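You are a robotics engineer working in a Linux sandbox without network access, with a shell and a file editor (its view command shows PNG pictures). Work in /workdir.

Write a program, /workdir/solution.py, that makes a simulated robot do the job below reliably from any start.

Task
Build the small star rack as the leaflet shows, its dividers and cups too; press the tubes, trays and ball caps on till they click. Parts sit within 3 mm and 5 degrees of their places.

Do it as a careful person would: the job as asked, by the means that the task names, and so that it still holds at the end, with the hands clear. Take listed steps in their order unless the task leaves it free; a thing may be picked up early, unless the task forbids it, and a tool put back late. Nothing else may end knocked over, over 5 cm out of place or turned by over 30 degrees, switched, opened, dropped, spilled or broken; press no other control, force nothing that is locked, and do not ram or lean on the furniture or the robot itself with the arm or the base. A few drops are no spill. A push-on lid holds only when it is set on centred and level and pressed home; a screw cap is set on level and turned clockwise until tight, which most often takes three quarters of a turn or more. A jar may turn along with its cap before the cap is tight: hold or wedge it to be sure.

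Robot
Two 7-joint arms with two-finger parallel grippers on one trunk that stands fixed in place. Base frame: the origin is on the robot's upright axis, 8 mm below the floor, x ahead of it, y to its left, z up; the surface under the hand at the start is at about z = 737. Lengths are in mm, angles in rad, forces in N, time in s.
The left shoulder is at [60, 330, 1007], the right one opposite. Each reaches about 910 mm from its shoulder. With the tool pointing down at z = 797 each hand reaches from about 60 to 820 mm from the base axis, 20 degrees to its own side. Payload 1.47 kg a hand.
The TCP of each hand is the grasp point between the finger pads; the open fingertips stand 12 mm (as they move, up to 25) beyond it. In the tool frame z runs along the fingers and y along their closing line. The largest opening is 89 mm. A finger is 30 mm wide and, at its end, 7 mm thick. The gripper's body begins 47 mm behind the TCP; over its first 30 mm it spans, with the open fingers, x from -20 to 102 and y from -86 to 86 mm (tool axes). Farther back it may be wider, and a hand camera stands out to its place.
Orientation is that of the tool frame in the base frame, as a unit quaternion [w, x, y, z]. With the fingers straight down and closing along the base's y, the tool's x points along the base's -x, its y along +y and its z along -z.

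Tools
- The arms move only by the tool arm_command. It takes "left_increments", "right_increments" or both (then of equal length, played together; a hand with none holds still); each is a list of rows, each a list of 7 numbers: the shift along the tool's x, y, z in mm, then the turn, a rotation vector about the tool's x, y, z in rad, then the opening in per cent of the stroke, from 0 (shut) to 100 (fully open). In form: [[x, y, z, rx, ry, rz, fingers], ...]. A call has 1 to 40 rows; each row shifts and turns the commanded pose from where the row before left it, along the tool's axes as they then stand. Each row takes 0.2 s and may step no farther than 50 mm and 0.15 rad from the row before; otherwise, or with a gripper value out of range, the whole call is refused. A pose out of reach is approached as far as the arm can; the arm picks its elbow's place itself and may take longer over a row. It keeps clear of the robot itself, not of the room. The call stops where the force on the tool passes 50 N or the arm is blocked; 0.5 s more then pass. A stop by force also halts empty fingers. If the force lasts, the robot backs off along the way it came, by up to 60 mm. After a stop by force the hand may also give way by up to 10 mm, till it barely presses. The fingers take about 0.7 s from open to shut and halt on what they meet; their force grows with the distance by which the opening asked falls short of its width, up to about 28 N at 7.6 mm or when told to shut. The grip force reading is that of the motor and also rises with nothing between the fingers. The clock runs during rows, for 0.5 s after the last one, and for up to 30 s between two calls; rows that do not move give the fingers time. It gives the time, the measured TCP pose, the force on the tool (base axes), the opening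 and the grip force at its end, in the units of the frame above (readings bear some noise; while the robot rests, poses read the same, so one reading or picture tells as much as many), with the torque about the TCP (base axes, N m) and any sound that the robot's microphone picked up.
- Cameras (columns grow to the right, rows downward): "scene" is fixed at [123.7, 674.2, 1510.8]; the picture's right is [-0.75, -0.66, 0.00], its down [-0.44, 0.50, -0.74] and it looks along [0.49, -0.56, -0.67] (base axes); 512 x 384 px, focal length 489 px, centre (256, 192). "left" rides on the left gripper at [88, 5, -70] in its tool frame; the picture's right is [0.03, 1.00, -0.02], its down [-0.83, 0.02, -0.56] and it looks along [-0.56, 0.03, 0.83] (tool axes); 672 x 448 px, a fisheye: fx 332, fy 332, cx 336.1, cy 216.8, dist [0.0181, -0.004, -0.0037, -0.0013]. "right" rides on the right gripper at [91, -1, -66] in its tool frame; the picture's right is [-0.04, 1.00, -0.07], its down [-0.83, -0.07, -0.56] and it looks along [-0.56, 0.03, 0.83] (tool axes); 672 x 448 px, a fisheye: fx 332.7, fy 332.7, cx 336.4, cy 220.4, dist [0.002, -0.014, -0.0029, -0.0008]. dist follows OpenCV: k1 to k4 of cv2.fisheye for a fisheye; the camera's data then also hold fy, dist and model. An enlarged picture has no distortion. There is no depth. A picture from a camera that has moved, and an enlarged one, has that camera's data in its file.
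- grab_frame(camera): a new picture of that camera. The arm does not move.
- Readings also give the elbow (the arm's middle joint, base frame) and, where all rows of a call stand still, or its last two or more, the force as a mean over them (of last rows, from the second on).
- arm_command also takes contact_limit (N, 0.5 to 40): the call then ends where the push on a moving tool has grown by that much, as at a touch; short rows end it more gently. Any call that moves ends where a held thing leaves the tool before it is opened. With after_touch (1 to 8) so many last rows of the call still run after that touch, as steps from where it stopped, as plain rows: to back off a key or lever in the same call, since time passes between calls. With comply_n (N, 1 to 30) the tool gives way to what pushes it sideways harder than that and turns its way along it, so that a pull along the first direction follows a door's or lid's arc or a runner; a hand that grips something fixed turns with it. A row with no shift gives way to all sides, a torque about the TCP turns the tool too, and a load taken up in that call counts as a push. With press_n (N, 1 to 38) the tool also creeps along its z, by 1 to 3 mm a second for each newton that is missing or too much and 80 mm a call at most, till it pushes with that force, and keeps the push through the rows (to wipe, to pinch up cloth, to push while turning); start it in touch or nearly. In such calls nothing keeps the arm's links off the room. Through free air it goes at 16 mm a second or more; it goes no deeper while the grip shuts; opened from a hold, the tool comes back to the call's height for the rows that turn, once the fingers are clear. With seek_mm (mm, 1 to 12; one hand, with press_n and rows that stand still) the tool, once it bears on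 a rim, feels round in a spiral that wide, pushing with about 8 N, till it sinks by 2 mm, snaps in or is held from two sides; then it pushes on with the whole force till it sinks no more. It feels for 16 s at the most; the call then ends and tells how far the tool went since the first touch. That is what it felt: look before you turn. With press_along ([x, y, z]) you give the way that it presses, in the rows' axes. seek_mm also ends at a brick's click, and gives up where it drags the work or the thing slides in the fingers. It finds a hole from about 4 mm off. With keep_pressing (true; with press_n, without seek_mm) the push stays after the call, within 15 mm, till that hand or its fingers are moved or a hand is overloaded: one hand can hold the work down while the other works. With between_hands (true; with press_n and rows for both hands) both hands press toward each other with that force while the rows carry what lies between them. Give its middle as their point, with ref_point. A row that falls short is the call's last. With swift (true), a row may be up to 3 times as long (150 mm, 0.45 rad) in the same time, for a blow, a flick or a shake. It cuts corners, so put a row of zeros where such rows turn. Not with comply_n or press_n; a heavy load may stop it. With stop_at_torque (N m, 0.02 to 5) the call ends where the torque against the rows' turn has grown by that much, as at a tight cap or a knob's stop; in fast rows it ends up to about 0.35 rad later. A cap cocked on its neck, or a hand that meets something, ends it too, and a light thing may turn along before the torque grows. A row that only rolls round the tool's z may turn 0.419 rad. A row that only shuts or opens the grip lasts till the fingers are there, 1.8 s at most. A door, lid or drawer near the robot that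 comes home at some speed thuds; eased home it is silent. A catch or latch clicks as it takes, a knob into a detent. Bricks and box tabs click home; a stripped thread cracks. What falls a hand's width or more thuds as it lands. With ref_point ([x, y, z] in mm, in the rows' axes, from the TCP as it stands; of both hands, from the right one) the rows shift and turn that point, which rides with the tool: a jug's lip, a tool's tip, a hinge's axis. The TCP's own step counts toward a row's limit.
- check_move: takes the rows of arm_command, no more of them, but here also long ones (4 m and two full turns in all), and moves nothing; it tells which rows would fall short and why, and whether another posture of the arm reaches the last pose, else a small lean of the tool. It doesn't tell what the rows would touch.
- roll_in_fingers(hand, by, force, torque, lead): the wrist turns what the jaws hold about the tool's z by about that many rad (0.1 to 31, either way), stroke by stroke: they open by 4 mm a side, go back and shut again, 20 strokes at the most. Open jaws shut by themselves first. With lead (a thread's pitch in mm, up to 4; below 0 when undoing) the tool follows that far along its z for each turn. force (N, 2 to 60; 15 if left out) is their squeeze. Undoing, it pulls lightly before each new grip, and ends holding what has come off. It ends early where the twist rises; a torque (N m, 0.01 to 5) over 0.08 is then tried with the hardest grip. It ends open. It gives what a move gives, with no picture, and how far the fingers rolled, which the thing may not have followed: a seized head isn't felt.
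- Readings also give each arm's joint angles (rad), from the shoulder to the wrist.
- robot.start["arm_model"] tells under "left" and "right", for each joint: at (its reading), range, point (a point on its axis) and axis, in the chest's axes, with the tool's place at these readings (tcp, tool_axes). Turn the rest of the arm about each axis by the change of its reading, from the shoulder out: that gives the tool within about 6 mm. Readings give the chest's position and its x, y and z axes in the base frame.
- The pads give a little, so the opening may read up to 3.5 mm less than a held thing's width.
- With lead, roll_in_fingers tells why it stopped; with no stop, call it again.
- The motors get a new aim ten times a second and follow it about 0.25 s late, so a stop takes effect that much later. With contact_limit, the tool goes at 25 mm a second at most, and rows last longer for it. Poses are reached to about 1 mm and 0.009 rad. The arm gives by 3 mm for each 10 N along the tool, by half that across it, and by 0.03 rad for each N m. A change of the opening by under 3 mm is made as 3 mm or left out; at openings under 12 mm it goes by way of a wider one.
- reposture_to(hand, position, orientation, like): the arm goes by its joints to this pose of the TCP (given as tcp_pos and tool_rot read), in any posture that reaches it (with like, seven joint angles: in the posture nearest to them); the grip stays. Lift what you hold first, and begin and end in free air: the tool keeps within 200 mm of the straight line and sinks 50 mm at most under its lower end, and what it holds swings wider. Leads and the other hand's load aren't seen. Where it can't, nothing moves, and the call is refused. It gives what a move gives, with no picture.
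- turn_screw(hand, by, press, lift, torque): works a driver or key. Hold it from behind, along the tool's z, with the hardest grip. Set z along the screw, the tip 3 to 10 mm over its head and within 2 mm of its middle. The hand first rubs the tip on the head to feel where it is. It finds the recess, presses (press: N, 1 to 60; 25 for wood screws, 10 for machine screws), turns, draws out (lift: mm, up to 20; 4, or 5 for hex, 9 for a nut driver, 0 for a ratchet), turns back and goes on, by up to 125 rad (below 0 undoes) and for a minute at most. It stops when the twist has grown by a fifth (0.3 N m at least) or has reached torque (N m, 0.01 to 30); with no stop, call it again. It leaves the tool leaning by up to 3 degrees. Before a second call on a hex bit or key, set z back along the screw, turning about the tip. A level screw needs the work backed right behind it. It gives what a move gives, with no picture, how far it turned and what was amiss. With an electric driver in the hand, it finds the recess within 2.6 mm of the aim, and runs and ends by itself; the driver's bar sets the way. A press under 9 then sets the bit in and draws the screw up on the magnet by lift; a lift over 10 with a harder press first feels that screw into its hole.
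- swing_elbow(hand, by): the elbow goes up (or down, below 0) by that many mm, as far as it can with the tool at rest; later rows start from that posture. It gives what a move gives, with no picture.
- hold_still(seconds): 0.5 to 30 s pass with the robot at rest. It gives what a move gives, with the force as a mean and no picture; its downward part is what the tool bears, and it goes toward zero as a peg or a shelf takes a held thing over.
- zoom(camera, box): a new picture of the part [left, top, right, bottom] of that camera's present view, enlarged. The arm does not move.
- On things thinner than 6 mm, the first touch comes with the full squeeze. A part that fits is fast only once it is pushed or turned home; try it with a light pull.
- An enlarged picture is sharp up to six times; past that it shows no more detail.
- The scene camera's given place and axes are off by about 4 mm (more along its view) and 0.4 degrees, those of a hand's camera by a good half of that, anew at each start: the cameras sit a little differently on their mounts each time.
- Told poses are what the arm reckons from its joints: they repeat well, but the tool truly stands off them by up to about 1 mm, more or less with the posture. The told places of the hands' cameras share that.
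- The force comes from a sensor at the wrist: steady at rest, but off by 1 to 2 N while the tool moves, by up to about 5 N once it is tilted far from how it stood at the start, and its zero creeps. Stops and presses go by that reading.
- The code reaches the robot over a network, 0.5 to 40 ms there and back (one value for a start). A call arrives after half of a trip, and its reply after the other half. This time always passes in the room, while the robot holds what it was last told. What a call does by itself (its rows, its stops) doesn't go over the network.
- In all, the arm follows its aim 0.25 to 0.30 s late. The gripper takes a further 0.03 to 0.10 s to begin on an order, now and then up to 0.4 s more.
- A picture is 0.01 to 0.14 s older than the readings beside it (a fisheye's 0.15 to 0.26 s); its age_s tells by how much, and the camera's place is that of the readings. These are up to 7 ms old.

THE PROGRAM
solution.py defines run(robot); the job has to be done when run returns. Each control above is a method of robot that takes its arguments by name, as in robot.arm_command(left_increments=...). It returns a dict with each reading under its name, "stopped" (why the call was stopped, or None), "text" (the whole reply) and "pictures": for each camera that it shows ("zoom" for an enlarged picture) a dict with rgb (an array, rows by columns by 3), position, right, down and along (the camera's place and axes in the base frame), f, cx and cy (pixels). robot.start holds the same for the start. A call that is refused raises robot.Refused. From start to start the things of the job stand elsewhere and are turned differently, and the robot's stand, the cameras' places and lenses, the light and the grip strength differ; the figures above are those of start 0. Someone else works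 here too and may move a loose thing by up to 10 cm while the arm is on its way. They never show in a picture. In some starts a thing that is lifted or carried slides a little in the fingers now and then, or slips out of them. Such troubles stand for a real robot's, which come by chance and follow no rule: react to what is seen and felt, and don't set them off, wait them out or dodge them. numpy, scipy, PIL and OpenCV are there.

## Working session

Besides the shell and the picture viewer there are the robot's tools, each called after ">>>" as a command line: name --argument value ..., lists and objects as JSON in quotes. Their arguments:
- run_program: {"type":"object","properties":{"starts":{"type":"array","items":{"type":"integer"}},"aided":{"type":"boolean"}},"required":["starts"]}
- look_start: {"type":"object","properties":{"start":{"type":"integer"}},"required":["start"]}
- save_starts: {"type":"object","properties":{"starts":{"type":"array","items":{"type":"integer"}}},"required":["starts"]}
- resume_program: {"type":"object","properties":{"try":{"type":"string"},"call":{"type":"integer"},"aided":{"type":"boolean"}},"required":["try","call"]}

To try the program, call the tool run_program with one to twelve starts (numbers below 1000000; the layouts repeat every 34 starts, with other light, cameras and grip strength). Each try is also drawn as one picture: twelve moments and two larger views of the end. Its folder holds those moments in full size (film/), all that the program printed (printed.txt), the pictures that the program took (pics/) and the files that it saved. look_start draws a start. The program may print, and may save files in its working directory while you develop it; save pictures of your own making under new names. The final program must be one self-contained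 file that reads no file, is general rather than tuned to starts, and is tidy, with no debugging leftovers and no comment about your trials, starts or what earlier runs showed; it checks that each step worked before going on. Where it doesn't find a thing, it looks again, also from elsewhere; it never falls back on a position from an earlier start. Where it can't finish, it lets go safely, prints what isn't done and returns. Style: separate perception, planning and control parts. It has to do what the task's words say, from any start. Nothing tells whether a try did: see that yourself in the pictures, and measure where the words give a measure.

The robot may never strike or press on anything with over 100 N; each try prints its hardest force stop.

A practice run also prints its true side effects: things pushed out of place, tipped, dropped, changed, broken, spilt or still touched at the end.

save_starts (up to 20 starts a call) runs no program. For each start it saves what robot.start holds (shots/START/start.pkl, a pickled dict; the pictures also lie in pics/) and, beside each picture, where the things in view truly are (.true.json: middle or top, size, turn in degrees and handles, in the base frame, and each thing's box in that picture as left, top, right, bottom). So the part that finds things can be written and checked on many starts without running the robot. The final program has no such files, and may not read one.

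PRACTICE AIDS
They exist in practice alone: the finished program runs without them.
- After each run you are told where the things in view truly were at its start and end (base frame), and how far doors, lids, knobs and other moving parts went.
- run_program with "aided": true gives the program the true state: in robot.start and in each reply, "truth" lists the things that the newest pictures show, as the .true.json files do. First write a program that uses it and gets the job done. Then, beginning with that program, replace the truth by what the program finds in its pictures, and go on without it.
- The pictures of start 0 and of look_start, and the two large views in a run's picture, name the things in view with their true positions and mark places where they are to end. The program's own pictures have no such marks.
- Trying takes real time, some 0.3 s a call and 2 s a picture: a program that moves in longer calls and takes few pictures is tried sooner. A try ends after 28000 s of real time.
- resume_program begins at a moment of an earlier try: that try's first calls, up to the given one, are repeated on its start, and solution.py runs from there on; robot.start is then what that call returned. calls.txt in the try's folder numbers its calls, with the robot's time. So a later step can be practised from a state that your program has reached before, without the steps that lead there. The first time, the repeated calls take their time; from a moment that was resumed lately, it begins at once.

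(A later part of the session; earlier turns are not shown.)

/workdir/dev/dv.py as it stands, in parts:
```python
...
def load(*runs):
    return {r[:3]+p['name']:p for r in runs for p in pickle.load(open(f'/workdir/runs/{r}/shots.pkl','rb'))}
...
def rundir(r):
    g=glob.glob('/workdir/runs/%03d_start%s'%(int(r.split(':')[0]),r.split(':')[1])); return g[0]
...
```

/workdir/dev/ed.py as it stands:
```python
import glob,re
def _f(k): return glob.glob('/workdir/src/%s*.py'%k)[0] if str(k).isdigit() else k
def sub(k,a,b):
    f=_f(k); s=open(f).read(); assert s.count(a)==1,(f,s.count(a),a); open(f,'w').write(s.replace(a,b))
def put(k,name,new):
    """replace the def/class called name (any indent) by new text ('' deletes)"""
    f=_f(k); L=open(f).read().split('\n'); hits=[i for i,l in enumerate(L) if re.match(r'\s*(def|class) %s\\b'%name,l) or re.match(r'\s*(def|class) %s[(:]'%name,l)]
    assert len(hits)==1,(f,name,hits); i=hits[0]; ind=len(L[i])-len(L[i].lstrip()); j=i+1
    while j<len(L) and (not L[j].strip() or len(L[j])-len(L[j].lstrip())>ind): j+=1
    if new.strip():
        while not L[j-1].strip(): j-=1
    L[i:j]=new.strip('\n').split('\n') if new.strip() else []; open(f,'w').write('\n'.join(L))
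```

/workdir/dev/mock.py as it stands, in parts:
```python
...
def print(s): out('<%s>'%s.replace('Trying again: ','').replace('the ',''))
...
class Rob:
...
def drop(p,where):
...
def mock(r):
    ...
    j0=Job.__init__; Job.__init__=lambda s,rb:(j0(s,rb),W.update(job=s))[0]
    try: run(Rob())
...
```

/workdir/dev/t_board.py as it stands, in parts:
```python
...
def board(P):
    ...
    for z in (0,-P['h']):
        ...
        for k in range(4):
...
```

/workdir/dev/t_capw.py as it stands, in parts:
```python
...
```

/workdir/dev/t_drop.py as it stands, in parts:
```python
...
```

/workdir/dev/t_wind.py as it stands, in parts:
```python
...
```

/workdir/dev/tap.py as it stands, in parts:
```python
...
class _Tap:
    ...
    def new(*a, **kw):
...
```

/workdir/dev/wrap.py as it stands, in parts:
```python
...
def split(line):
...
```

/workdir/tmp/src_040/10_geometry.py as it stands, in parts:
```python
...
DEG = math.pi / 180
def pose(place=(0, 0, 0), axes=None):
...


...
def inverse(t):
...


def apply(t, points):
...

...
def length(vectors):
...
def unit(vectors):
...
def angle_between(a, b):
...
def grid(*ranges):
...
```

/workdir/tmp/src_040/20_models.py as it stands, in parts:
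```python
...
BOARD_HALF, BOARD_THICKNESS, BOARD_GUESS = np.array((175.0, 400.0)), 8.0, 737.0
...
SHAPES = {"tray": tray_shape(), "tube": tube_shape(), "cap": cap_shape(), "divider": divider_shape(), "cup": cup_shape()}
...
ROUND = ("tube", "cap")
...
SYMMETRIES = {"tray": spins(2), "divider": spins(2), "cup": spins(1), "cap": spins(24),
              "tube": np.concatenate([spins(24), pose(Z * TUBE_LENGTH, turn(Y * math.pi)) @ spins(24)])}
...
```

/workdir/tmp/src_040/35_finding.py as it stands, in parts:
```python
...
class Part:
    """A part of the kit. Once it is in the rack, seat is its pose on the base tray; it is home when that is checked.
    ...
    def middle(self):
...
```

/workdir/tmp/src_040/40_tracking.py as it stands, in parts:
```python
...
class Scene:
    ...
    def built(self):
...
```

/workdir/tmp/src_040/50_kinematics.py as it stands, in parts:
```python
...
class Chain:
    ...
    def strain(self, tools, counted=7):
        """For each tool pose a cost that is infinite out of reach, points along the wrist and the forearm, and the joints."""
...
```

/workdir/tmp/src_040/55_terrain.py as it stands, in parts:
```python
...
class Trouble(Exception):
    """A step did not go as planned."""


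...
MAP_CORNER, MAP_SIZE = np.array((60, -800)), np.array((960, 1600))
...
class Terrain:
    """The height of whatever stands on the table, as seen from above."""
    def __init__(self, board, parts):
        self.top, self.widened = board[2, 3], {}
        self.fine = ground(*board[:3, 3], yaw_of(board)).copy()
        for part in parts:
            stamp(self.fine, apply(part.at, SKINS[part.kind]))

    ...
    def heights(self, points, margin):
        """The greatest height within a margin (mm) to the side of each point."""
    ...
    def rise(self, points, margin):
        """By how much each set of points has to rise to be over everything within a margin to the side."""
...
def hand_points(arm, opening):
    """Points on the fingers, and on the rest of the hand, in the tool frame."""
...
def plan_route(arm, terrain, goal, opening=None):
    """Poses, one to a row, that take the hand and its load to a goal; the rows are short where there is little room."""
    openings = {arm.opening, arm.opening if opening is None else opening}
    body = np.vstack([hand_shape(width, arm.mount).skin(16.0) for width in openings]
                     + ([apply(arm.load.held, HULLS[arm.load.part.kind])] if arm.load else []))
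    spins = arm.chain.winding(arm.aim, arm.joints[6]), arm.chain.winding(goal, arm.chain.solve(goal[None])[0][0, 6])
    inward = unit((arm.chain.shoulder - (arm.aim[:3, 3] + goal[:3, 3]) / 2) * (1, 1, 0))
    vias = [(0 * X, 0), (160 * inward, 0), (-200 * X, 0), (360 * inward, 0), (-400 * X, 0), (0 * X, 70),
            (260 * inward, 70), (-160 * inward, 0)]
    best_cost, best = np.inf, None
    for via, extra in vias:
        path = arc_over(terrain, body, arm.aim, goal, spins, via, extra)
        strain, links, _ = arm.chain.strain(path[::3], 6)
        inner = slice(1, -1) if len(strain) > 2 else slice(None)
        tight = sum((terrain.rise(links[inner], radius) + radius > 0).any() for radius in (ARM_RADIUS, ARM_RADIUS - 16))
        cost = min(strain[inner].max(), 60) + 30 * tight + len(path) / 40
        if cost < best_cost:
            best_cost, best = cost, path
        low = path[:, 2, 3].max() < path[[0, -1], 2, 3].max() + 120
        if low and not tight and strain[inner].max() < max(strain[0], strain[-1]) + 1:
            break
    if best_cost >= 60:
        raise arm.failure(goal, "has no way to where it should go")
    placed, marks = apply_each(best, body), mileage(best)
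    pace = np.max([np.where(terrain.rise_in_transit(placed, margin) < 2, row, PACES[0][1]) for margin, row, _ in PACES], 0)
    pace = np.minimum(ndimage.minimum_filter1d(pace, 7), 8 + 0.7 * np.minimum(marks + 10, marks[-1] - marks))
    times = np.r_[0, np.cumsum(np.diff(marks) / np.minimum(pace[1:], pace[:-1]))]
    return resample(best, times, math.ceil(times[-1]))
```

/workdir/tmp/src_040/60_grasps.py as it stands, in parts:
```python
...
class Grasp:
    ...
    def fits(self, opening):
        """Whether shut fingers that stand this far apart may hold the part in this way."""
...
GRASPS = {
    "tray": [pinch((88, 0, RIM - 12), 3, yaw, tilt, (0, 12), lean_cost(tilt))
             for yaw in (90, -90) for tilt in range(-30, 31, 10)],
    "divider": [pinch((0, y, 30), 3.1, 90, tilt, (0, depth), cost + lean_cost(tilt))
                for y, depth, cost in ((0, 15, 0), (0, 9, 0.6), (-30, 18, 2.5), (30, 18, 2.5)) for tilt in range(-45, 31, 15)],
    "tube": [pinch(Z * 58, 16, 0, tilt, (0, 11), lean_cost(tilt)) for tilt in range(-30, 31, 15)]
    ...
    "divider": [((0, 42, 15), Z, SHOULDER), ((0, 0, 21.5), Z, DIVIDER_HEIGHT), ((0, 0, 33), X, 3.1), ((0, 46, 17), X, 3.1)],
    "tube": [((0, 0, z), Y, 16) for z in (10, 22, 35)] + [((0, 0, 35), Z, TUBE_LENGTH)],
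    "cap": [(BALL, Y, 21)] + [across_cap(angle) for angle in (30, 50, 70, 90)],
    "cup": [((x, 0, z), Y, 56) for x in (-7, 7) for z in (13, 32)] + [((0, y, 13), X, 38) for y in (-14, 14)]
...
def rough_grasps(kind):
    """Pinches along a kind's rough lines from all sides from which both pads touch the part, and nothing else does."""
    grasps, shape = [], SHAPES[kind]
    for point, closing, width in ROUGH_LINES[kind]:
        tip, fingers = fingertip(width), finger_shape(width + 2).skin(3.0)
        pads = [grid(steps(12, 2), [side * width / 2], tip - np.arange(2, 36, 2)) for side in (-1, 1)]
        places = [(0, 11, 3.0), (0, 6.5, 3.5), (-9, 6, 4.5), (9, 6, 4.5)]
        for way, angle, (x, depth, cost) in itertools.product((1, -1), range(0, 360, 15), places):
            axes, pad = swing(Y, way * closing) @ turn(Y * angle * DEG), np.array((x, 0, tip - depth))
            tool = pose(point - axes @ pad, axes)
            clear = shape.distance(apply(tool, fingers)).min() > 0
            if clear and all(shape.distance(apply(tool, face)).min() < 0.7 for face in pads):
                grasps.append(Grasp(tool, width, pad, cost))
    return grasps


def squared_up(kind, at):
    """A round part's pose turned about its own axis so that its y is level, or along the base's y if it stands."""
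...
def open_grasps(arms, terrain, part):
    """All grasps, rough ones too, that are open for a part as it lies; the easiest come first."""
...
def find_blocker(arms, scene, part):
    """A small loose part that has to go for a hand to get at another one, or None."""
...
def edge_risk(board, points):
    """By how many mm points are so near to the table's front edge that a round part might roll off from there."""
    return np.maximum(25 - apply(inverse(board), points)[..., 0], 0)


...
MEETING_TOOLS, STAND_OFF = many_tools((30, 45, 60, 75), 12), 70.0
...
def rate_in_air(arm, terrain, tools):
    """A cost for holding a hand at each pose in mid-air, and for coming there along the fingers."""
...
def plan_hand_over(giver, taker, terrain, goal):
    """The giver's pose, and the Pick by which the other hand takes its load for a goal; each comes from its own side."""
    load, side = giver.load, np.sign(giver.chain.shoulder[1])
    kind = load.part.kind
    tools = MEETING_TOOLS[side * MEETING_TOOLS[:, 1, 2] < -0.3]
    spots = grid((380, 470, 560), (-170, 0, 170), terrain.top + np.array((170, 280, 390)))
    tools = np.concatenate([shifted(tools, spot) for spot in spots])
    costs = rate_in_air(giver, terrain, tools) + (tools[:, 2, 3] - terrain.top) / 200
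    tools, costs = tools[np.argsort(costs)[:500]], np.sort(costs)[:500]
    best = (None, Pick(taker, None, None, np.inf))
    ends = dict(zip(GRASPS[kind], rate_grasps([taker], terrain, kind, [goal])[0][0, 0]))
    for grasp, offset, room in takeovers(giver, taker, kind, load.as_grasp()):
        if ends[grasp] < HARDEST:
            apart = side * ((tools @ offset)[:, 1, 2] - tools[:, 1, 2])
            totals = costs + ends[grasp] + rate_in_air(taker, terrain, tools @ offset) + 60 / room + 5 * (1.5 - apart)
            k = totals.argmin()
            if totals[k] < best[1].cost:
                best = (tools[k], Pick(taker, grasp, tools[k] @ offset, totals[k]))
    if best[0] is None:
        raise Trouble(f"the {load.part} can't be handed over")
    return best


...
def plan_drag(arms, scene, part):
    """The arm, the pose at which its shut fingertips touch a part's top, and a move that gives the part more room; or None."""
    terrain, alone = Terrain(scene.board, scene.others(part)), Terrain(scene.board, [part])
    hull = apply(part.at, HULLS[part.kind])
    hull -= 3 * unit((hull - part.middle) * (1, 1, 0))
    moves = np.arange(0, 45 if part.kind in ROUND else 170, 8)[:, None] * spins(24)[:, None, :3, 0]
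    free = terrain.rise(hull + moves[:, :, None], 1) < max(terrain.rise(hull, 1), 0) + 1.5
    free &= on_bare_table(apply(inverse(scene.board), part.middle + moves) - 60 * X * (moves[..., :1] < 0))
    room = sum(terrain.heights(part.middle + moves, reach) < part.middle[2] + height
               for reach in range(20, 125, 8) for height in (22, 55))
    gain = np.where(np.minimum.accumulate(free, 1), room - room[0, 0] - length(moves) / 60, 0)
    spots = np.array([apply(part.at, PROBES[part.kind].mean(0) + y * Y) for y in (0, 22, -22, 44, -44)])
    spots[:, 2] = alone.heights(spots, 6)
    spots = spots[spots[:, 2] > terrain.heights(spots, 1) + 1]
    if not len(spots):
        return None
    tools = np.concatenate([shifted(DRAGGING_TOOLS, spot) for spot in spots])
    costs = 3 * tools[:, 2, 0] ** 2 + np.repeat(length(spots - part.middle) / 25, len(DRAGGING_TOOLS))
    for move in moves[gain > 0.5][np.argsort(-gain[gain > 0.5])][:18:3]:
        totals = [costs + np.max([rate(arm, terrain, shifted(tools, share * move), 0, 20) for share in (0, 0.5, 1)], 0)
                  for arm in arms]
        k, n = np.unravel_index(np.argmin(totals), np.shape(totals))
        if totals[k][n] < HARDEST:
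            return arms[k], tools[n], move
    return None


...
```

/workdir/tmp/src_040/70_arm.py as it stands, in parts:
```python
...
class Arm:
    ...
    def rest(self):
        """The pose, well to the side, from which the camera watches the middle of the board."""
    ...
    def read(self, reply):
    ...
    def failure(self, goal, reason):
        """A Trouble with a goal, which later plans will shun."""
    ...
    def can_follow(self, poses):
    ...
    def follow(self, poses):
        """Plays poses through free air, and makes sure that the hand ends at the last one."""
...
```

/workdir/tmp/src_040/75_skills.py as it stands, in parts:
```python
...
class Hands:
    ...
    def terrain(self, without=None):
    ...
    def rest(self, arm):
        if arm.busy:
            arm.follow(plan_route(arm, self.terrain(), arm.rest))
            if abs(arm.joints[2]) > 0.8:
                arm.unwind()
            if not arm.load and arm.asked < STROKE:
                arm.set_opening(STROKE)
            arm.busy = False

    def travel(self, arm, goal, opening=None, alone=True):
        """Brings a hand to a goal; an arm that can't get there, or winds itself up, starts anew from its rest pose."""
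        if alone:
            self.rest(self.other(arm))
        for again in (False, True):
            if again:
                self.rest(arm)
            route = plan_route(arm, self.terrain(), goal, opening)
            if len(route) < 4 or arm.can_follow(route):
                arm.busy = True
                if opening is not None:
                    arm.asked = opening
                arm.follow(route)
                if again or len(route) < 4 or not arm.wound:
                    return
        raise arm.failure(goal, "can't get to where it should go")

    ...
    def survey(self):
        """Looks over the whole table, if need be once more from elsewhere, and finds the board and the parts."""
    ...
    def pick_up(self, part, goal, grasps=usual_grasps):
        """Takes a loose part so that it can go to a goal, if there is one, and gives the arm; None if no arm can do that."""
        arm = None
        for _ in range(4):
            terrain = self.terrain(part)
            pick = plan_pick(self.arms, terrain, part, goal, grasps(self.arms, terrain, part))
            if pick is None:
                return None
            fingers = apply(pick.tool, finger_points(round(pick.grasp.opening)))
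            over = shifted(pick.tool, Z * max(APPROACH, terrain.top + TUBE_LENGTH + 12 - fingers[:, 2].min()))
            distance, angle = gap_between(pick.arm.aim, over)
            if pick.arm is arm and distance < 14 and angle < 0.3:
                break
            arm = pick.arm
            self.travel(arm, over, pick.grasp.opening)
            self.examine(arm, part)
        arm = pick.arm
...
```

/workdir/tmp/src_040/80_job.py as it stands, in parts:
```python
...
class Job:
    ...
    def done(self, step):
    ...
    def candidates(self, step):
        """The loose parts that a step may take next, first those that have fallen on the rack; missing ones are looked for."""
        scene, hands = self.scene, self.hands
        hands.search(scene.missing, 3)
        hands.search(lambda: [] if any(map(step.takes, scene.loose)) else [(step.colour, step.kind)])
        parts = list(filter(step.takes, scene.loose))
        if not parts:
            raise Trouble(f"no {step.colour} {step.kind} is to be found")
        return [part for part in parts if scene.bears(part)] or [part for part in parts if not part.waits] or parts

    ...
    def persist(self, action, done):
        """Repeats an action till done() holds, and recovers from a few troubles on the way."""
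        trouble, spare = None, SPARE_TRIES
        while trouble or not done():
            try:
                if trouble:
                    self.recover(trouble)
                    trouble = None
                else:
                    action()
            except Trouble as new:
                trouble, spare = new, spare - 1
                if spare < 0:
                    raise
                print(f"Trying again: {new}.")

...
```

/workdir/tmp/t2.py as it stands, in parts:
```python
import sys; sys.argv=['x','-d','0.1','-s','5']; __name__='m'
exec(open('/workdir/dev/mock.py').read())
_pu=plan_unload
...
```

```bash
cd /workdir && grep -n "plan_route" src/*.py dev/mock.py dev/tap.py | cut -c1-140; python - <<'E'
import sys; sys.path.insert(0,'dev')
from ed import *
sub(60,"for angle in (30, 50, 70, 90)]","for angle in (42, 55, 70, 90)]")
sub(55,"""        self.top, self.widened = board[2, 3], {}
""","""        self.board, self.top, self.widened = board, board[2, 3], {}
""")
sub(55,'''    """Poses, one to a row, that take the hand and its load to a goal; the rows are short where there is little room."""
''','''    """Poses, one to a row, that take the hand to a goal, or None; the rows are short where there is little room.

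    A load is kept over the table where that can be done."""
''')
sub(55,"""        cost = min(strain[inner].max(), 60) + 30 * tight + len(path) / 40
""","""        ahead = apply(inverse(terrain.board), path[:, :3, 3])[:, 0] + BOARD_HALF[0]
        astray = bool(arm.load) * max(min(ahead[0], ahead[-1], 80) - 20 - ahead.min(), 0)
        cost = min(strain[inner].max(), 60) + 30 * tight + len(path) / 40 + astray / 25
""")
sub(55,"if low and not tight and strain","if low and not tight and not astray and strain")
sub(55,"""        raise arm.failure(goal, "has no way to where it should go")
""","""        return None
""")
sub(75,"""            arm.follow(plan_route(arm, self.terrain(), arm.rest))
""","""            route = plan_route(arm, self.terrain(), arm.rest)
            if route is None:
                raise Trouble(f"the {arm.side} arm has no way to its rest pose")
            arm.follow(route)
""")
sub(75,"an arm that can't get there, or winds itself up, starts anew from its rest pose.","an arm that can't get there, or an empty one that winds up, starts anew from its rest pose.")
sub(75,"if len(route) < 4 or arm.can_follow(route):","if route and (len(route) < 4 or arm.can_follow(route)):")
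sub(75,"if again or len(route) < 4 or not arm.wound:","if again or len(route) < 4 or arm.load or not arm.wound:")
sub(60,"spots = grid((380, 470, 560), (-170, 0, 170), terrain.top + np.array((170, 280, 390)))","spots = grid((380, 470, 560, 650), (-170, 0, 170), terrain.top + np.array((170, 280, 390)))")
sub(60,"""    costs = rate_in_air(giver, terrain, tools) + (tools[:, 2, 3] - terrain.top) / 200
""","""    costs = rate_in_air(giver, terrain, tools) + (tools[:, 2, 3] - terrain.top) / 200
    costs += edge_risk(terrain.board, (tools @ pose(-Z * STAND_OFF / 2))[:, :3, 3]) / 25
""")
sub(60,"""so near to the table's front edge that a round part might roll off from there.""","""so near to the table's front edge that a part might roll or bounce off from there.""")
sub(60,"spots = spots[spots[:, 2] > terrain.heights(spots, 1) + 1]","spots = spots[(spots[:, 2] > terrain.heights(spots, 1) + 1) & (spots[:, 2] < hull[:, 2].max() + 3)]")
E
grep -n "Brings a hand to a goal" src/75_skills.py | awk '{print length($0)}'; cat mock; sed -n 1,200p dev/mock.py | cut -c1-220
```

```text
src/55_terrain.py:171:def plan_route(arm, terrain, goal, opening=None):
src/75_skills.py:40:            arm.follow(plan_route(arm, self.terrain(), arm.rest))
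src/75_skills.py:54:            route = plan_route(arm, self.terrain(), goal, opening)
133
#!/bin/bash
# mock [opts] : all saved layouts on two cores
cd /workdir; export OMP_NUM_THREADS=1 OPENBLAS_NUM_THREADS=1
python dev/mock.py "$@" 16:0 16:1 17:3 17:5 17:7 17:11 17:13 & python dev/mock.py "$@" 16:2 16:4 17:6 17:8 17:10 17:12 17:14 17:15; wait
"""offline logic/planner test: true poses instead of perception, IK instead of the robot. usage: mock.py [-d droprate] [-s seed] [-v] RUN:START..."""
exec(open('/workdir/dev/dv.py').read())
import traceback,builtins
A=sys.argv[1:]; opt=lambda k,d: (A.pop(A.index(k)+1),A.remove(k))[0] if k in A else d
RATE=float(opt('-d',0)); SEED=int(opt('-s',0)); V='-v' in A; A=[a for a in A if a!='-v']; W={}
def out(s): W['out'].append(s); V and builtins.print(s)
def print(s): out('<%s>'%s.replace('Trying again: ','').replace('the ',''))
SPARE_TRIES=int(os.environ.get('SPARE',SPARE_TRIES))
class Rob:
    class Refused(Exception): pass
def _init(s,robot,side):
    m=W['S']['arms'][side=='right']; s.robot,s.side,s.chain,s.load,s.busy,s.clicks,s.failures=robot,side,Chain(W['S']['model'],side),None,False,0,[]
    s.mount,s.told_mount,s.asked,s.opening,s.stopped,s.force=m[0],m[1],STROKE,STROKE,None,np.zeros(3); s.at=s.aim=s.rest; s.joints=s.chain.solve(s.at[None])[0][0]
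def _command(s,poses,**o):
    g=np.array([gap_between(a,b) for a,b in zip([s.aim]+poses,poses)]); assert g[:,0].max()<50 and g[:,1].max()<.15,g.max(0); assert 0<=s.asked<=STROKE
    W['t']+=.2*len(poses)+.5; s.at=s.aim=poses[-1]; s.joints=s.chain.solve(s.at[None])[0][0]; s.stopped=None
    if not s.load: s.opening=s.asked
    if s.load and len(poses)>8 and not o and W['r'].random()<RATE: s.opening=0; s.at=s.aim=poses[W['r'].integers(len(poses))]; s.joints=s.chain.solve(s.at[None])[0][0]; p=s.load.part; e=Slipped(s); drop(p,e.where); raise
    return True
def drop(p,where):
    sc=W['job'].scene; r=W['r']; t=Terrain(sc.board,sc.parts); rests=[x for x,_ in RESTS[p.kind]]+([pose(Z*45.5,turn(X*math.pi))] if p.kind=='cup' else [])
    for k in range(3000):
        xy=where[:2]+r.normal(0,25+k/10,2); fl=[h for h,c in sc.floors(xy,p.kind!='tray') if c]
        if not fl: continue
        at=level_pose(*xy,max(fl),r.random()*7)@rests[r.integers(len(rests)>1,len(rests))]
        if p.kind=='divider' and .6<t.rise(apply(at,SKINS[p.kind]),1)<34:
            from scipy.optimize import linprog
            c=apply(at,(0,0,17)); q=apply(at,SKINS[p.kind]); q=q[q[:,2]<c[2]-1]; a,b,z=linprog([0,0,1],-np.c_[(q-c)[:,:2],np.ones(len(q))],-t.heights(q,1),bounds=[(-.7,.7)]*2+[(None,None)]).x
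            at=pose((c[0],c[1],z+1.6),swing(Z,(-a,-b,1)))@shifted(at,-c); at=shifted(at,Z*t.rise(apply(at,SKINS[p.kind]),1))
            if np.hypot(a,b)>.69 or apply(at,(0,0,17))[2]>z+3.5: continue
        if t.rise(apply(at,HULLS[p.kind]),1)<.6 and on_bare_table(apply(inverse(sc.board),at[:3,3])): W['lost'].append(Part(p.colour,p.kind,at)); out('DROP%s'%apply(inverse(sc.rack if sc.built else sc.board),W['lost'][-1
def _feel(s,goal,force,step=5.):
    if force==2.5: goal=shifted(goal,Z*4)
    s.command(s.line_to(goal,step),contact_limit=force); s.stopped='touch' if step==2. else None; return 1.*(step==2. or force==2.5)
def _bear(s,*a): s.clicks+=1
class FV:
    def __init__(s,a): s.tool=a.at; s.eye=(a.at@a.mount)[:3,3]; s.hand=Shape()
    def mask(s,p): return s
def _can(s,poses): return s.chain.solve(np.array(poses))[1].max()<3
Arm.__init__,Arm.command,Arm.feel,Arm.bear_down,Arm.look,Arm.can_follow=_init,_command,_feel,_bear,lambda s,*a:FV(s),_can
def _find(s,*a): s.parts+=W['lost']; W['lost']=[]
def _refit(s,p,v): p.examined=True; return True
Scene.find,Scene.refit,Scene.forget_moved,Scene.fit_rack,Scene.fit_seated,Scene.sightings,Scene.rule_out=_find,_refit,lambda *a:0,lambda *a:True,lambda s,p,v:Fit(p.at,1),lambda *a:[],lambda *a:0
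register=lambda *a:True; fit_held=lambda load,views:Fit(views[0].tool@load.held,1)
_grip=Hands.grip
def _g(s,pick,part,origin):
    f=pick.grasp.fits; pick.grasp.fits=lambda o:True; _grip(s,pick,part,origin); pick.grasp.fits=f; pick.arm.opening=pick.grasp.width
    if pick.cost>9 or V: out('%s%s%.0f%s'%(part.kind[:3],pick.arm.side[0].upper(),pick.cost,'' if pick.grasp in GRASPS[part.kind] else 'w%d'%pick.grasp.width))
Hands.grip=_g
def _survey(s):
    s.scene.board=W['S']['board']; s.scene.parts+=[Part(*p[:3]) for p in W['S']['parts']]
    for p in s.scene.parts: p.at=s.scene.come_to_rest(p.kind,p.at)
Hands.survey=_survey
_relay=Job.relay; Job.relay=lambda s,p,*a:(out('R'+p.kind[:3]),_relay(s,p,*a))[1]
Hands.study=lambda s,*a:None
_mr=Job.make_room
def _mroom(s,p):
    out('M')
    try: _mr(s,p)
    finally:
        if p not in s.scene.parts: W['lost'].append(p)
Job.make_room=_mroom
_dg=Hands.drag; Hands.drag=lambda s,*a:(out('G'),_dg(s,*a))[1]
_sh=Hands.shove_rack; Hands.shove_rack=lambda s,*a:(r:=_sh(s,*a),out('V' if r else 'v'))[0]
_ho=Hands.hand_over; Hands.hand_over=lambda s,*a:(out('H'),_ho(s,*a))[1]
def mock(r):
    W.update(S=list(pickle.load(open(rundir(r)+'/fits.pkl','rb'))['states'].values())[0],out=[],t=0,lost=[],r=np.random.default_rng([SEED,int(r.split(':')[1])])); t0=time.time()
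    j0=Job.__init__; Job.__init__=lambda s,rb:(j0(s,rb),W.update(job=s))[0]
    try: run(Rob())
    except Exception: out(' | '.join(l.strip() for l in traceback.format_exc().splitlines()[-5:]))
    Job.__init__=j0; o=W['out']; o=[x for k,x in enumerate(o) if x not in o[max(k-2,0):k] or x[0]!='<']
    builtins.print(r,'%.0fs'%(time.time()-t0),' '.join(o).replace('<The rack is built.>','OK')[:int(os.environ.get('L',420))],flush=True)
if __name__=='__main__':
    for r in A: mock(r)
```

```bash
cd /workdir && python - <<'E'
import sys; sys.path.insert(0,'dev')
from ed import *
sub(75,"Brings a hand to a goal; an arm that can't get there, or an empty one that winds up, starts anew from its rest pose.","Brings a hand to a goal; an arm that can't get there, or an empty one that winds up, starts anew from rest.")
sub(55,'''    """A step did not go as planned."""
''','''    """A step did not go as planned; weight is how many of the step's spare tries that uses up."""

    weight = 1


class Missing(Trouble):
    """A part has been looked for all over the table in vain."""

    weight = 3
''')
sub(80,'raise Trouble(f"no {step.colour} {step.kind} is to be found")','raise Missing(f"no {step.colour} {step.kind} is to be found")')
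sub(80,"trouble, spare = new, spare - 1","trouble, spare = new, spare - new.weight")
E
time ./mock -d 0.12 -s 11 2>&1 | cut -c1-330
```

```text
Still running in the background as job /tmp/bash_jobs.1000/defc13435faa (pid 15179).
```

```bash
cd /workdir; J=/tmp/bash_jobs.1000/defc13435faa; ls $J; cat $J/rc $J/stdout $J/stderr; pgrep -af mock.py; grep -n "class Missing" src/*.py
```

```text
pid
rc
stderr
stdout
waiter
0
16:0 64s DROP[-96 106  17] <purple divider is not in left hand.> H DROP[-320 -104   36] <yellow tray is not in right hand.> DROP[-414   54    8] <blue tube is not in right hand.> DROP[-284   49    8] DROP[-89 106   8] Rtub Rtub M V Rtub DROP[-196   95    8] <blue tube is not in right hand.> DROP[-299  205   10] <white cap is not
16:2 128s Rcap DROP[ 374 -144    8] <white tube is not in right hand.> DROP[-348  -90    8] <white tube is not in left hand.> DROP[ 320 -107    8] <white tube is not in right hand.> Rtub M <white tube is hard to get at.> Rtub Rtub M Rtub DROP[-379 -157    8] <blue tube is not in left hand.> Rtub DROP[  90 -127    8] <white tube 
16:1 90s Rcap DROP[-100   94    8] <white tube is not in left hand.> Rtub DROP[-217   15    8] <white tube is not in left hand.> DROP[-138   36    8] DROP[207  16   8] <blue tube is not in right hand.> DROP[-302 -204    8] <blue tube is not in left hand.> Rtub DROP[233 -20   8] <blue tube is not in right hand.> Rtub Rtub Rcap DR
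16:4 57s Rcap Rcap DROP[ 275 -167    8] <white tube is not in right hand.> Rtub Rcap DROP[-259   -7   10] <white cap is not in left hand.> Rcap Rcap Rcap capR10w29 DROP[246  43  10] <white cap is not in right hand.> Rcap OK
17:3 84s Rcap DROP[ 33 133  10] DROP[ 96 -31  36] <pink tray is not in right hand.> DROP[-103 -116   15] <purple divider is not in right hand.> H DROP[-365  -94    8] <white tube is not in left hand.> Rtub M Rtub Rtub DROP[-368  -88    8] <white tube is not in left hand.> Rtub DROP[-148   45    8] <white tube is not in left hand
17:6 81s DROP[-207   59   36] <yellow tray is not in left hand.> DROP[ 106 -235   -1] <purple divider is not in left hand.> DROP[-110  -68    8] <blue tube is not in left hand.> DROP[-164  -28    8] Rtub M <blue tube is hard to get at.> Rtub DROP[-147  -38    8] <blue tube is not in left hand.> Rtub M V H DROP[130  40  10] <whit
17:5 74s Rcap capL10 DROP[-86 181  10] DROP[ -88 -115   15] <purple divider is not in left hand.> H DROP[152 -27   8] <white tube is not in right hand.> Rtub M Rtub Rtub DROP[ 333 -152    8] <white tube is not in right hand.> DROP[219 -89   8] Rtub tubR10w16 DROP[-252   69   36] <yellow tray is not in left hand.> DROP[292  89  3
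17:8 47s DROP[-263   72   36] <yellow tray is not in left hand.> DROP[-108 -215   10] <white cap is not in right hand.> Rcap Rcap OK
17:7 51s DROP[-12  11  33] <purple divider is not in right hand.> H DROP[-27   0  31] <purple divider is not in left hand.> H DROP[-218   31    8] <white tube is not in right hand.> DROP[ 23 177   2] <purple divider is not in right hand.> Rdiv divR15w30 H Rcap DROP[-193    5   10] <white cap is not in right hand.> OK
17:10 75s DROP[-248   99   36] <yellow tray is not in left hand.> DROP[-216   99   36] DROP[ 275 -184    8] <blue tube is not in right hand.> Rtub DROP[196 -28   8] <blue tube is not in right hand.> Rtub DROP[-403  -82   10] <white cap is not in left hand.> Rcap DROP[153  23  10] <white cap is not in right hand.> Rcap Rcap Rcap 
17:11 32s Rcap DROP[208  47   8] <white tube is not in left hand.> Rtub M v G Rtub M v G Rtub M v G Rtub M v G <no hand can get at white tube.> Rtub M v G <no hand can get at white tube.> Rtub M v G <no hand can get at white tube.> Rtub M v G <no hand can get at white tube.> Rtub M v G <no hand can get at white tube.> Rtub M v G
17:13 46s DROP[  34 -124   15] <purple divider is not in left hand.> H DROP[386 -98   8] <blue tube is not in right hand.> DROP[-132   44    8] <blue tube is not in left hand.> DROP[-37 -73   8] <blue tube is not in right hand.> DROP[355 -97   8] Rtub M V Rcap OK
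17:12 84s DROP[110  -9  36] <pink tray is not in left hand.> DROP[-118  -96   17] <purple divider is not in left hand.> H DROP[175 -63   8] <white tube is not in right hand.> Rtub DROP[  5 -30 142] <purple divider is not in right hand.> H DROP[ -83 -156    7] <purple divider is not in left hand.> H DROP[ 305 -193   10] <white ca
17:14 131s Rcap DROP[-76 137  15] <purple divider is not in right hand.> H DROP[57 18 37] <purple divider is not in left hand.> Rdiv M G H DROP[350  51  38] <purple divider is not in left hand.> H Rcap DROP[-275   -3   10] <white cap is not in right hand.> Rcap DROP[195  13  10] <white cap is not in left hand.> Rcap DROP[-371   
17:15 118s DROP[103 -38   8] <white tube is not in right hand.> DROP[ 190 -104    8] Rtub M V DROP[-184   70   36] <yellow tray is not in left hand.> DROP[-92 -91   8] <blue tube is not in left hand.> Rtub DROP[ 145 -140   12] <purple divider is not in left hand.> H DROP[-19  12 230] <purple divider is not in left hand.> H Rcap 

real	12m2.202s
user	19m5.569s
sys	0m9.585s
src/55_terrain.py:11:class Missing(Trouble):
```

```bash
cd /workdir && python - <<'E'
s=open('dev/mock.py').read()
s=s.replace("builtins.print(r,'%.0fs'%(time.time()-t0),' '.join(o)","o=[x for x in o if 'is not in' not in x]; builtins.print(r,'%.0fs'%(time.time()-t0),'OK' if o[-1]=='<The rack is built.>' else 'FAIL',' '.join(o)")
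open('dev/mock.py','w').write(s)
E
cat > tmp/m11.py <<'E'
import sys; sys.argv=['x','-d','0.12','-s','11']
__name__='x'
exec(open('/workdir/dev/mock.py').read())
class Stop(BaseException): pass
_m2=Job.make_room; N=[0]
def _m3(s,p):
    N[0]+=1
    t=Terrain(s.scene.board,s.scene.parts); im=np.clip((t.fine-t.top+10)*2.5,0,255).astype(np.uint8); im=cv2.cvtColor(im,cv2.COLOR_GRAY2BGR)
    c=(p.middle[:2]-MAP_CORNER).astype(int); cv2.circle(im,(c[1],c[0]),45,(0,0,255),2)
    cv2.imwrite('tmp/m%d.png'%N[0],im[100:800,200:1400][::-1,::-1]); builtins.print(p.middle,p.at[:3,2], len(open_grasps(s.hands.arms,s.hands.terrain(p),p)))
    if N[0]>=5: pickle.dump((s.scene.board,[(q.colour,q.kind,q.at,q.seat) for q in s.scene.parts],s.scene.parts.index(p)),open('tmp/m11.pkl','wb')); raise Stop
    _m2(s,p)
Job.make_room=_m3
try: mock('17:11')
except Stop: pass
E
OMP_NUM_THREADS=1 python tmp/m11.py; python -c "
import cv2,numpy as np
cv2.imwrite('tmp/a.png',np.hstack([cv2.resize(cv2.imread('tmp/m%d.png'%k),None,fx=.55,fy=.55) for k in (1,5)]))"
```

```text
[508.17 157.41 736.45] [-0.31 -0.95  0.  ] 0
[518.52 196.04 736.45] [-0.31 -0.95  0.  ] 0
[518.52 236.04 736.45] [-0.31 -0.95  0.  ] 0
[510.52 249.9  736.45] [-0.31 -0.95  0.  ] 0
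[510.52 249.9  736.45] [-0.31 -0.95  0.  ] 0
```

View /workdir/tmp/a.png

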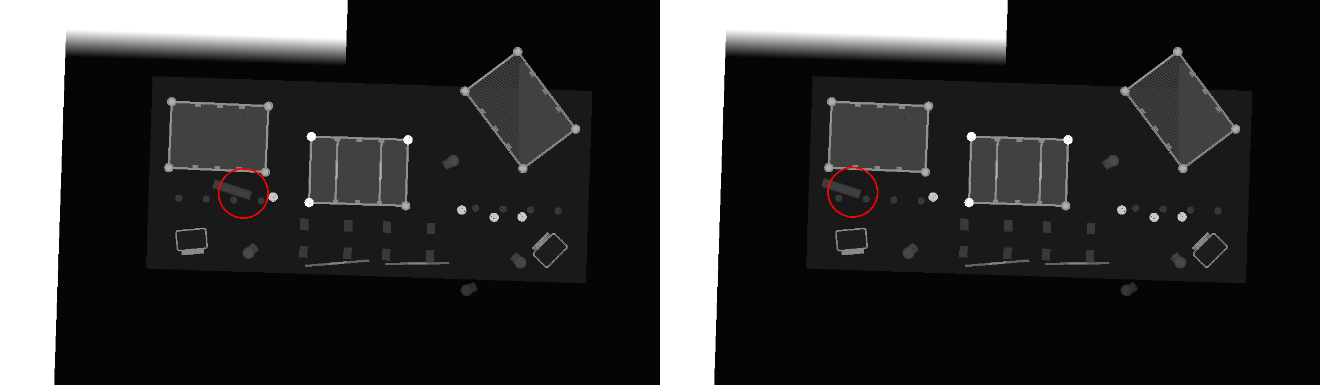

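```bash
cd /workdir && cat > tmp/m12.py <<'E'
import sys; sys.argv=['x']
__name__='x'
exec(open('/workdir/dev/mock.py').read())
print=builtins.print
W.update(S=list(pickle.load(open(rundir('17:11')+'/fits.pkl','rb'))['states'].values())[0],out=[])
board,ps,k=pickle.load(open('tmp/m11.pkl','rb'))
j=Job(Rob()); j.scene.board=board
for c,kd,at,seat in ps: p=Part(c,kd,at); p.seat=seat; j.scene.parts.append(p)
p=j.scene.parts[k]; t=j.hands.terrain(p); arm=j.hands.arms[0]
gs=rough_grasps('tube'); import collections; print(collections.Counter(g.width for g in gs))
rows=[]
for g in gs+GRASPS['tube']:
    for tool in squared_up('tube',p.at)@SYMMETRIES['tube']@g.tool:
        if tool[2,2]>-0.45: continue
        f,b=hand_points(arm,round(g.opening))
        rows.append((max(t.rise(apply(tool,f),2)+.7,t.rise(apply(tool,b),6)+6),g.width,g.pad.round(),round(angle_between(tool[:3,2],-Z)/DEG),round(tool[2,1],2),t.rise(apply(tool,f),2).round(1),t.rise(apply(tool,b),6).round(1)))
rows.sort(key=lambda r:r[0])
for w in (16,70):
    for r in [r for r in rows if r[1]==w][:6]: print(r)
print(len(SYMMETRIES['tube']))
E
OMP_NUM_THREADS=1 python tmp/m12.py; grep -n "def finger_shape" -B8 -A42 src/20_models.py
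```

```text
Counter({16: 576, 70.0: 192})
(np.float64(4.076227759985113), 16, array([-9.,  0., 19.]), 33, np.float64(-0.26), np.float64(3.4), np.float64(-3.2))
(np.float64(4.076227759985113), 16, array([ 9.,  0., 19.]), 33, np.float64(0.26), np.float64(3.4), np.float64(-3.2))
(np.float64(4.076227759985113), 16, array([-9.,  0., 19.]), 33, np.float64(-0.26), np.float64(3.4), np.float64(-3.2))
(np.float64(4.076227759985113), 16, array([ 9.,  0., 19.]), 33, np.float64(0.26), np.float64(3.4), np.float64(-3.2))
(np.float64(7.395452897138853), 16, array([ 0.,  0., 18.]), 15, np.float64(-0.0), np.float64(3.2), np.float64(1.4))
(np.float64(7.395452897138853), 16, array([ 0.,  0., 18.]), 15, np.float64(0.0), np.float64(3.2), np.float64(1.4))
(np.float64(8.992858970940869), 70.0, array([-9.,  0., 12.]), 0, np.float64(-0.0), np.float64(8.3), np.float64(-19.4))
(np.float64(8.992858970940869), 70.0, array([ 9.,  0., 12.]), 0, np.float64(0.0), np.float64(8.3), np.float64(-19.4))
(np.float64(8.992858970940869), 70.0, array([-9.,  0., 12.]), 0, np.float64(-0.0), np.float64(8.3), np.float64(-19.4))
(np.float64(8.992858970940869), 70.0, array([ 9.,  0., 12.]), 0, np.float64(0.0), np.float64(8.3), np.float64(-19.4))
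(np.float64(8.992858970940869), 70.0, array([-9.,  0., 12.]), 0, np.float64(-0.0), np.float64(8.3), np.float64(-19.4))
(np.float64(8.992858970940869), 70.0, array([ 9.,  0., 12.]), 0, np.float64(0.0), np.float64(8.3), np.float64(-19.4))
48
166-       ("blue", "tube"): 4, ("white", "tube"): 4, ("purple", "divider"): 4, ("white", "cap"): 4}
167-
168-
169-def fingertip(opening):
170-    """How far the fingertips stand beyond the TCP at an opening; they swing on 55 mm links."""
171-    return math.sqrt(55 ** 2 - (35.47 - (STROKE - opening) / 2) ** 2) - 30.04
172-
173-
174:def finger_shape(opening):
175-    """Both finger plates with their pads, in the tool frame."""
176-    shape, tip = Shape(), fingertip(opening)
177-    for side in (-1, 1):
178-        face, inner, outer = (side * (opening / 2 + depth) for depth in (0.0, 2.0, 7.0))
179-        shape.edge(rounded_rectangle(14.55, 20.4, 2.9, np.array((0, face, tip - 21.8)), X, Z), True)
180-        shape.box((-14.5, 14.5), (face, inner), (tip - 39.3, tip - 4.3))
181-        shape.box((-11.6, 11.6), (face, inner), (tip - 42.2, tip - 1.4))
182-        for y in (inner, outer):
183-            nose = rounded_rectangle(15.9, 21, 4, np.array((0, y, tip - 21)), X, Z)[:8]
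184-            shape.edge([(15.9, y, tip - 40)] + nose + [(-15.9, y, tip - 40)])
185-        shape.box((-15.9, 15.9), (inner, outer), (tip - 42, tip - 4)).box((-11.9, 11.9), (inner, outer), (tip - 4, tip))
186-        shape.box((-9.5, 9.5), (outer, side * (opening / 2 + 13.5)), (tip - 44, tip - 10))
187-        shape.flanks.append((np.array((11.9, inner, tip - 4)), np.array((11.9, outer, tip - 4)), 4.0))
188-    return shape
189-
190-
191-def hand_shape(opening, mount=None):
192-    """The hand as solids in the tool frame; with the pose of its camera there, that camera too."""
193-    shape, tip = finger_shape(opening), fingertip(opening)
194-    elbow = np.array((44 + 0.42 * opening, -43 - 0.25 * opening))
195-    for side in (-1, 1):
196-        knuckle = np.array((opening / 2 + 11, tip - 44))
197-        span = elbow - knuckle
198-        centre = (knuckle + elbow) / 2
199-        shape.solid((0, side * centre[0], centre[1]), (14, length(span) / 2 + 9, 10),
200-                    axes=turn(X * side * math.atan2(span[1], span[0])))
201-    shape.box((-27, 27), (-52, 52), (-80, -47)).box((-35, 35), (-52, 52), (-148, -80)).box((-57, -34), (-18, 18), (-119, -77))
202-    shape.rod(0, 0, (-185, -148), 42, False).box((-12, 12), (-54, 54), (-175, -152))
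203-    if mount is not None:
204-        shape.solid(apply(mount, (0, 0, -14)), (13, 13, 12), axes=mount[:3, :3])
205-        shape.solid((60, mount[1, 3], -103), (34, 6, 6), axes=turn(Y * -32 * DEG))
206-    return shape
207-
208-
```

```bash
cd /workdir && cat > dev/t_lie.py <<'E'
"""share of fallen parts (dropped near where they stood) with no open grasp: t_lie.py KIND N"""
import sys; KIND,N=sys.argv[1],int(sys.argv[2]); sys.argv=['x']
__name__='x'
exec(open('/workdir/dev/mock.py').read())
import collections; print=builtins.print; c=collections.Counter()
for r in '16:0 16:1 17:3 17:5 17:7 17:11 17:13 16:2 16:4 17:6'.split():
    W.update(S=list(pickle.load(open(rundir(r)+'/fits.pkl','rb'))['states'].values())[0],out=[],lost=[],r=np.random.default_rng(1))
    j=W['job']=Job(Rob()); j.hands.survey(); sc=j.scene
    for k in range(N):
        ps=[p for p in sc.parts if p.kind==KIND]; p=ps[k%len(ps)]; i=sc.parts.index(p); sc.parts.remove(p); drop(p,p.middle); q=W['lost'].pop(); sc.parts.append(q)
        c['open' if open_grasps(j.hands.arms,j.hands.terrain(q),q) else 'blocker' if find_blocker(j.hands.arms,sc,q) else 'drag' if plan_drag(j.hands.arms,sc,q) else 'none']+=1
        sc.parts.remove(q); sc.parts.insert(i,p)
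print(c)
E
export OMP_NUM_THREADS=1; (time python dev/t_lie.py tube 12) > tmp/lie0.txt 2>&1 &
sleep 8; python - <<'E'
import sys; sys.path.insert(0,'dev')
from ed import *
sub(60,"[((0, 0, z), Y, 16) for z in (10, 22, 35)]","[((0, 0, z), Y, 16) for z in range(0, 36, 5)]")
sub(60,"""    grasps, shape = [], SHAPES[kind]
""","""    grasps, shape, ways = [], SHAPES[kind], (1,) if kind == "tube" else (1, -1)
""")
sub(60,"itertools.product((1, -1), range(0, 360, 15), places)","itertools.product(ways, range(0, 360, 15), places)")
E
time python dev/t_lie.py tube 12; wait; cat tmp/lie0.txt
```

```text
Counter({'open': 101, 'blocker': 17, 'drag': 1, 'none': 1})
Counter({'open': 96, 'blocker': 21, 'drag': 2, 'none': 1})

real	0m33.538s
user	0m32.716s
sys	0m0.570s
real	0m28.805s
user	1m0.688s
sys	0m1.169s
```

```bash
cd /workdir && export OMP_NUM_THREADS=1; (python dev/t_lie.py divider 8; python dev/t_lie.py cup 4) > tmp/lie0.txt 2>&1 &
cd /workdir; export OMP_NUM_THREADS=1; python dev/t_lie.py cap 10; L=300 python dev/mock.py -d 0.12 -s 11 17:11; wait; cat tmp/lie0.txt
```

```text
Counter({'open': 93, 'blocker': 6, 'none': 1})
17:11 33s FAIL Rcap DROP[208  47   8] Rtub M v G Rtub M v G Rtub M v G Rtub M v G <no hand can get at white tube.> Rtub M v G <no hand can get at white tube.> Rtub M v G <no hand can get at white tube.> Rtub M v G <no hand can get at white tube.> Rtub M v G <no hand can get at white tube.> Rtub M v G <no hand can 
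Counter({'open': 78, 'none': 1, 'drag': 1})
Counter({'open': 40})
```

```bash
cd /workdir && python - <<'E'
import sys; sys.path.insert(0,'dev')
from ed import *
sub(60,"moves = np.arange(0, 45 if part.kind in ROUND else 170, 8)[:, None]","moves = np.arange(0, 170, 8)[:, None]")
sub(60,"""    for move in moves[gain > 0.5][np.argsort(-gain[gain > 0.5])][:18:3]:
""","""    for move in moves[gain > 0.5][np.argsort(-gain[gain > 0.5])][:18:3]:
        if part.kind in ROUND:
            move = min(length(move), 40) * unit(move)
""")
E
export OMP_NUM_THREADS=1; python dev/t_lie.py tube 12 > tmp/lie0.txt 2>&1 &
cd /workdir; export OMP_NUM_THREADS=1; L=300 python dev/mock.py -d 0.12 -s 11 17:11; wait; cat tmp/lie0.txt
```

```text
17:11 120s OK Rcap DROP[208  47   8] Rtub M v G Rtub M v G Rtub M v G Rtub tubL9w16 DROP[-180   50    8] DROP[-180    0    8] Rtub DROP[-290  -78   36] Rcap DROP[229 -20  10] Rcap DROP[-228  -59   10] Rcap Rcap DROP[-178  -28   10] DROP[-190  -23   10] Rcap DROP[124  21  20] Rcup Rcup Rcup Rcup Rcup DROP[ 294 -10
Counter({'open': 101, 'blocker': 17, 'drag': 1, 'none': 1})
```

```bash
cd /workdir && python dev/unused.py; ./mk && rm -rf tmp/src_041 && cp -r src tmp/src_041; df -h /workdir | tail -1
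```

```text
unused global run
unused local find_board score
unused local rule_out odds
unused local usual_grasps terrain
unused local usual_grasps arms
no self grip
no self enter
longest 130 over 130: 0 over 120: 76
/dev/vda        252G   11G   71G  14% /
```

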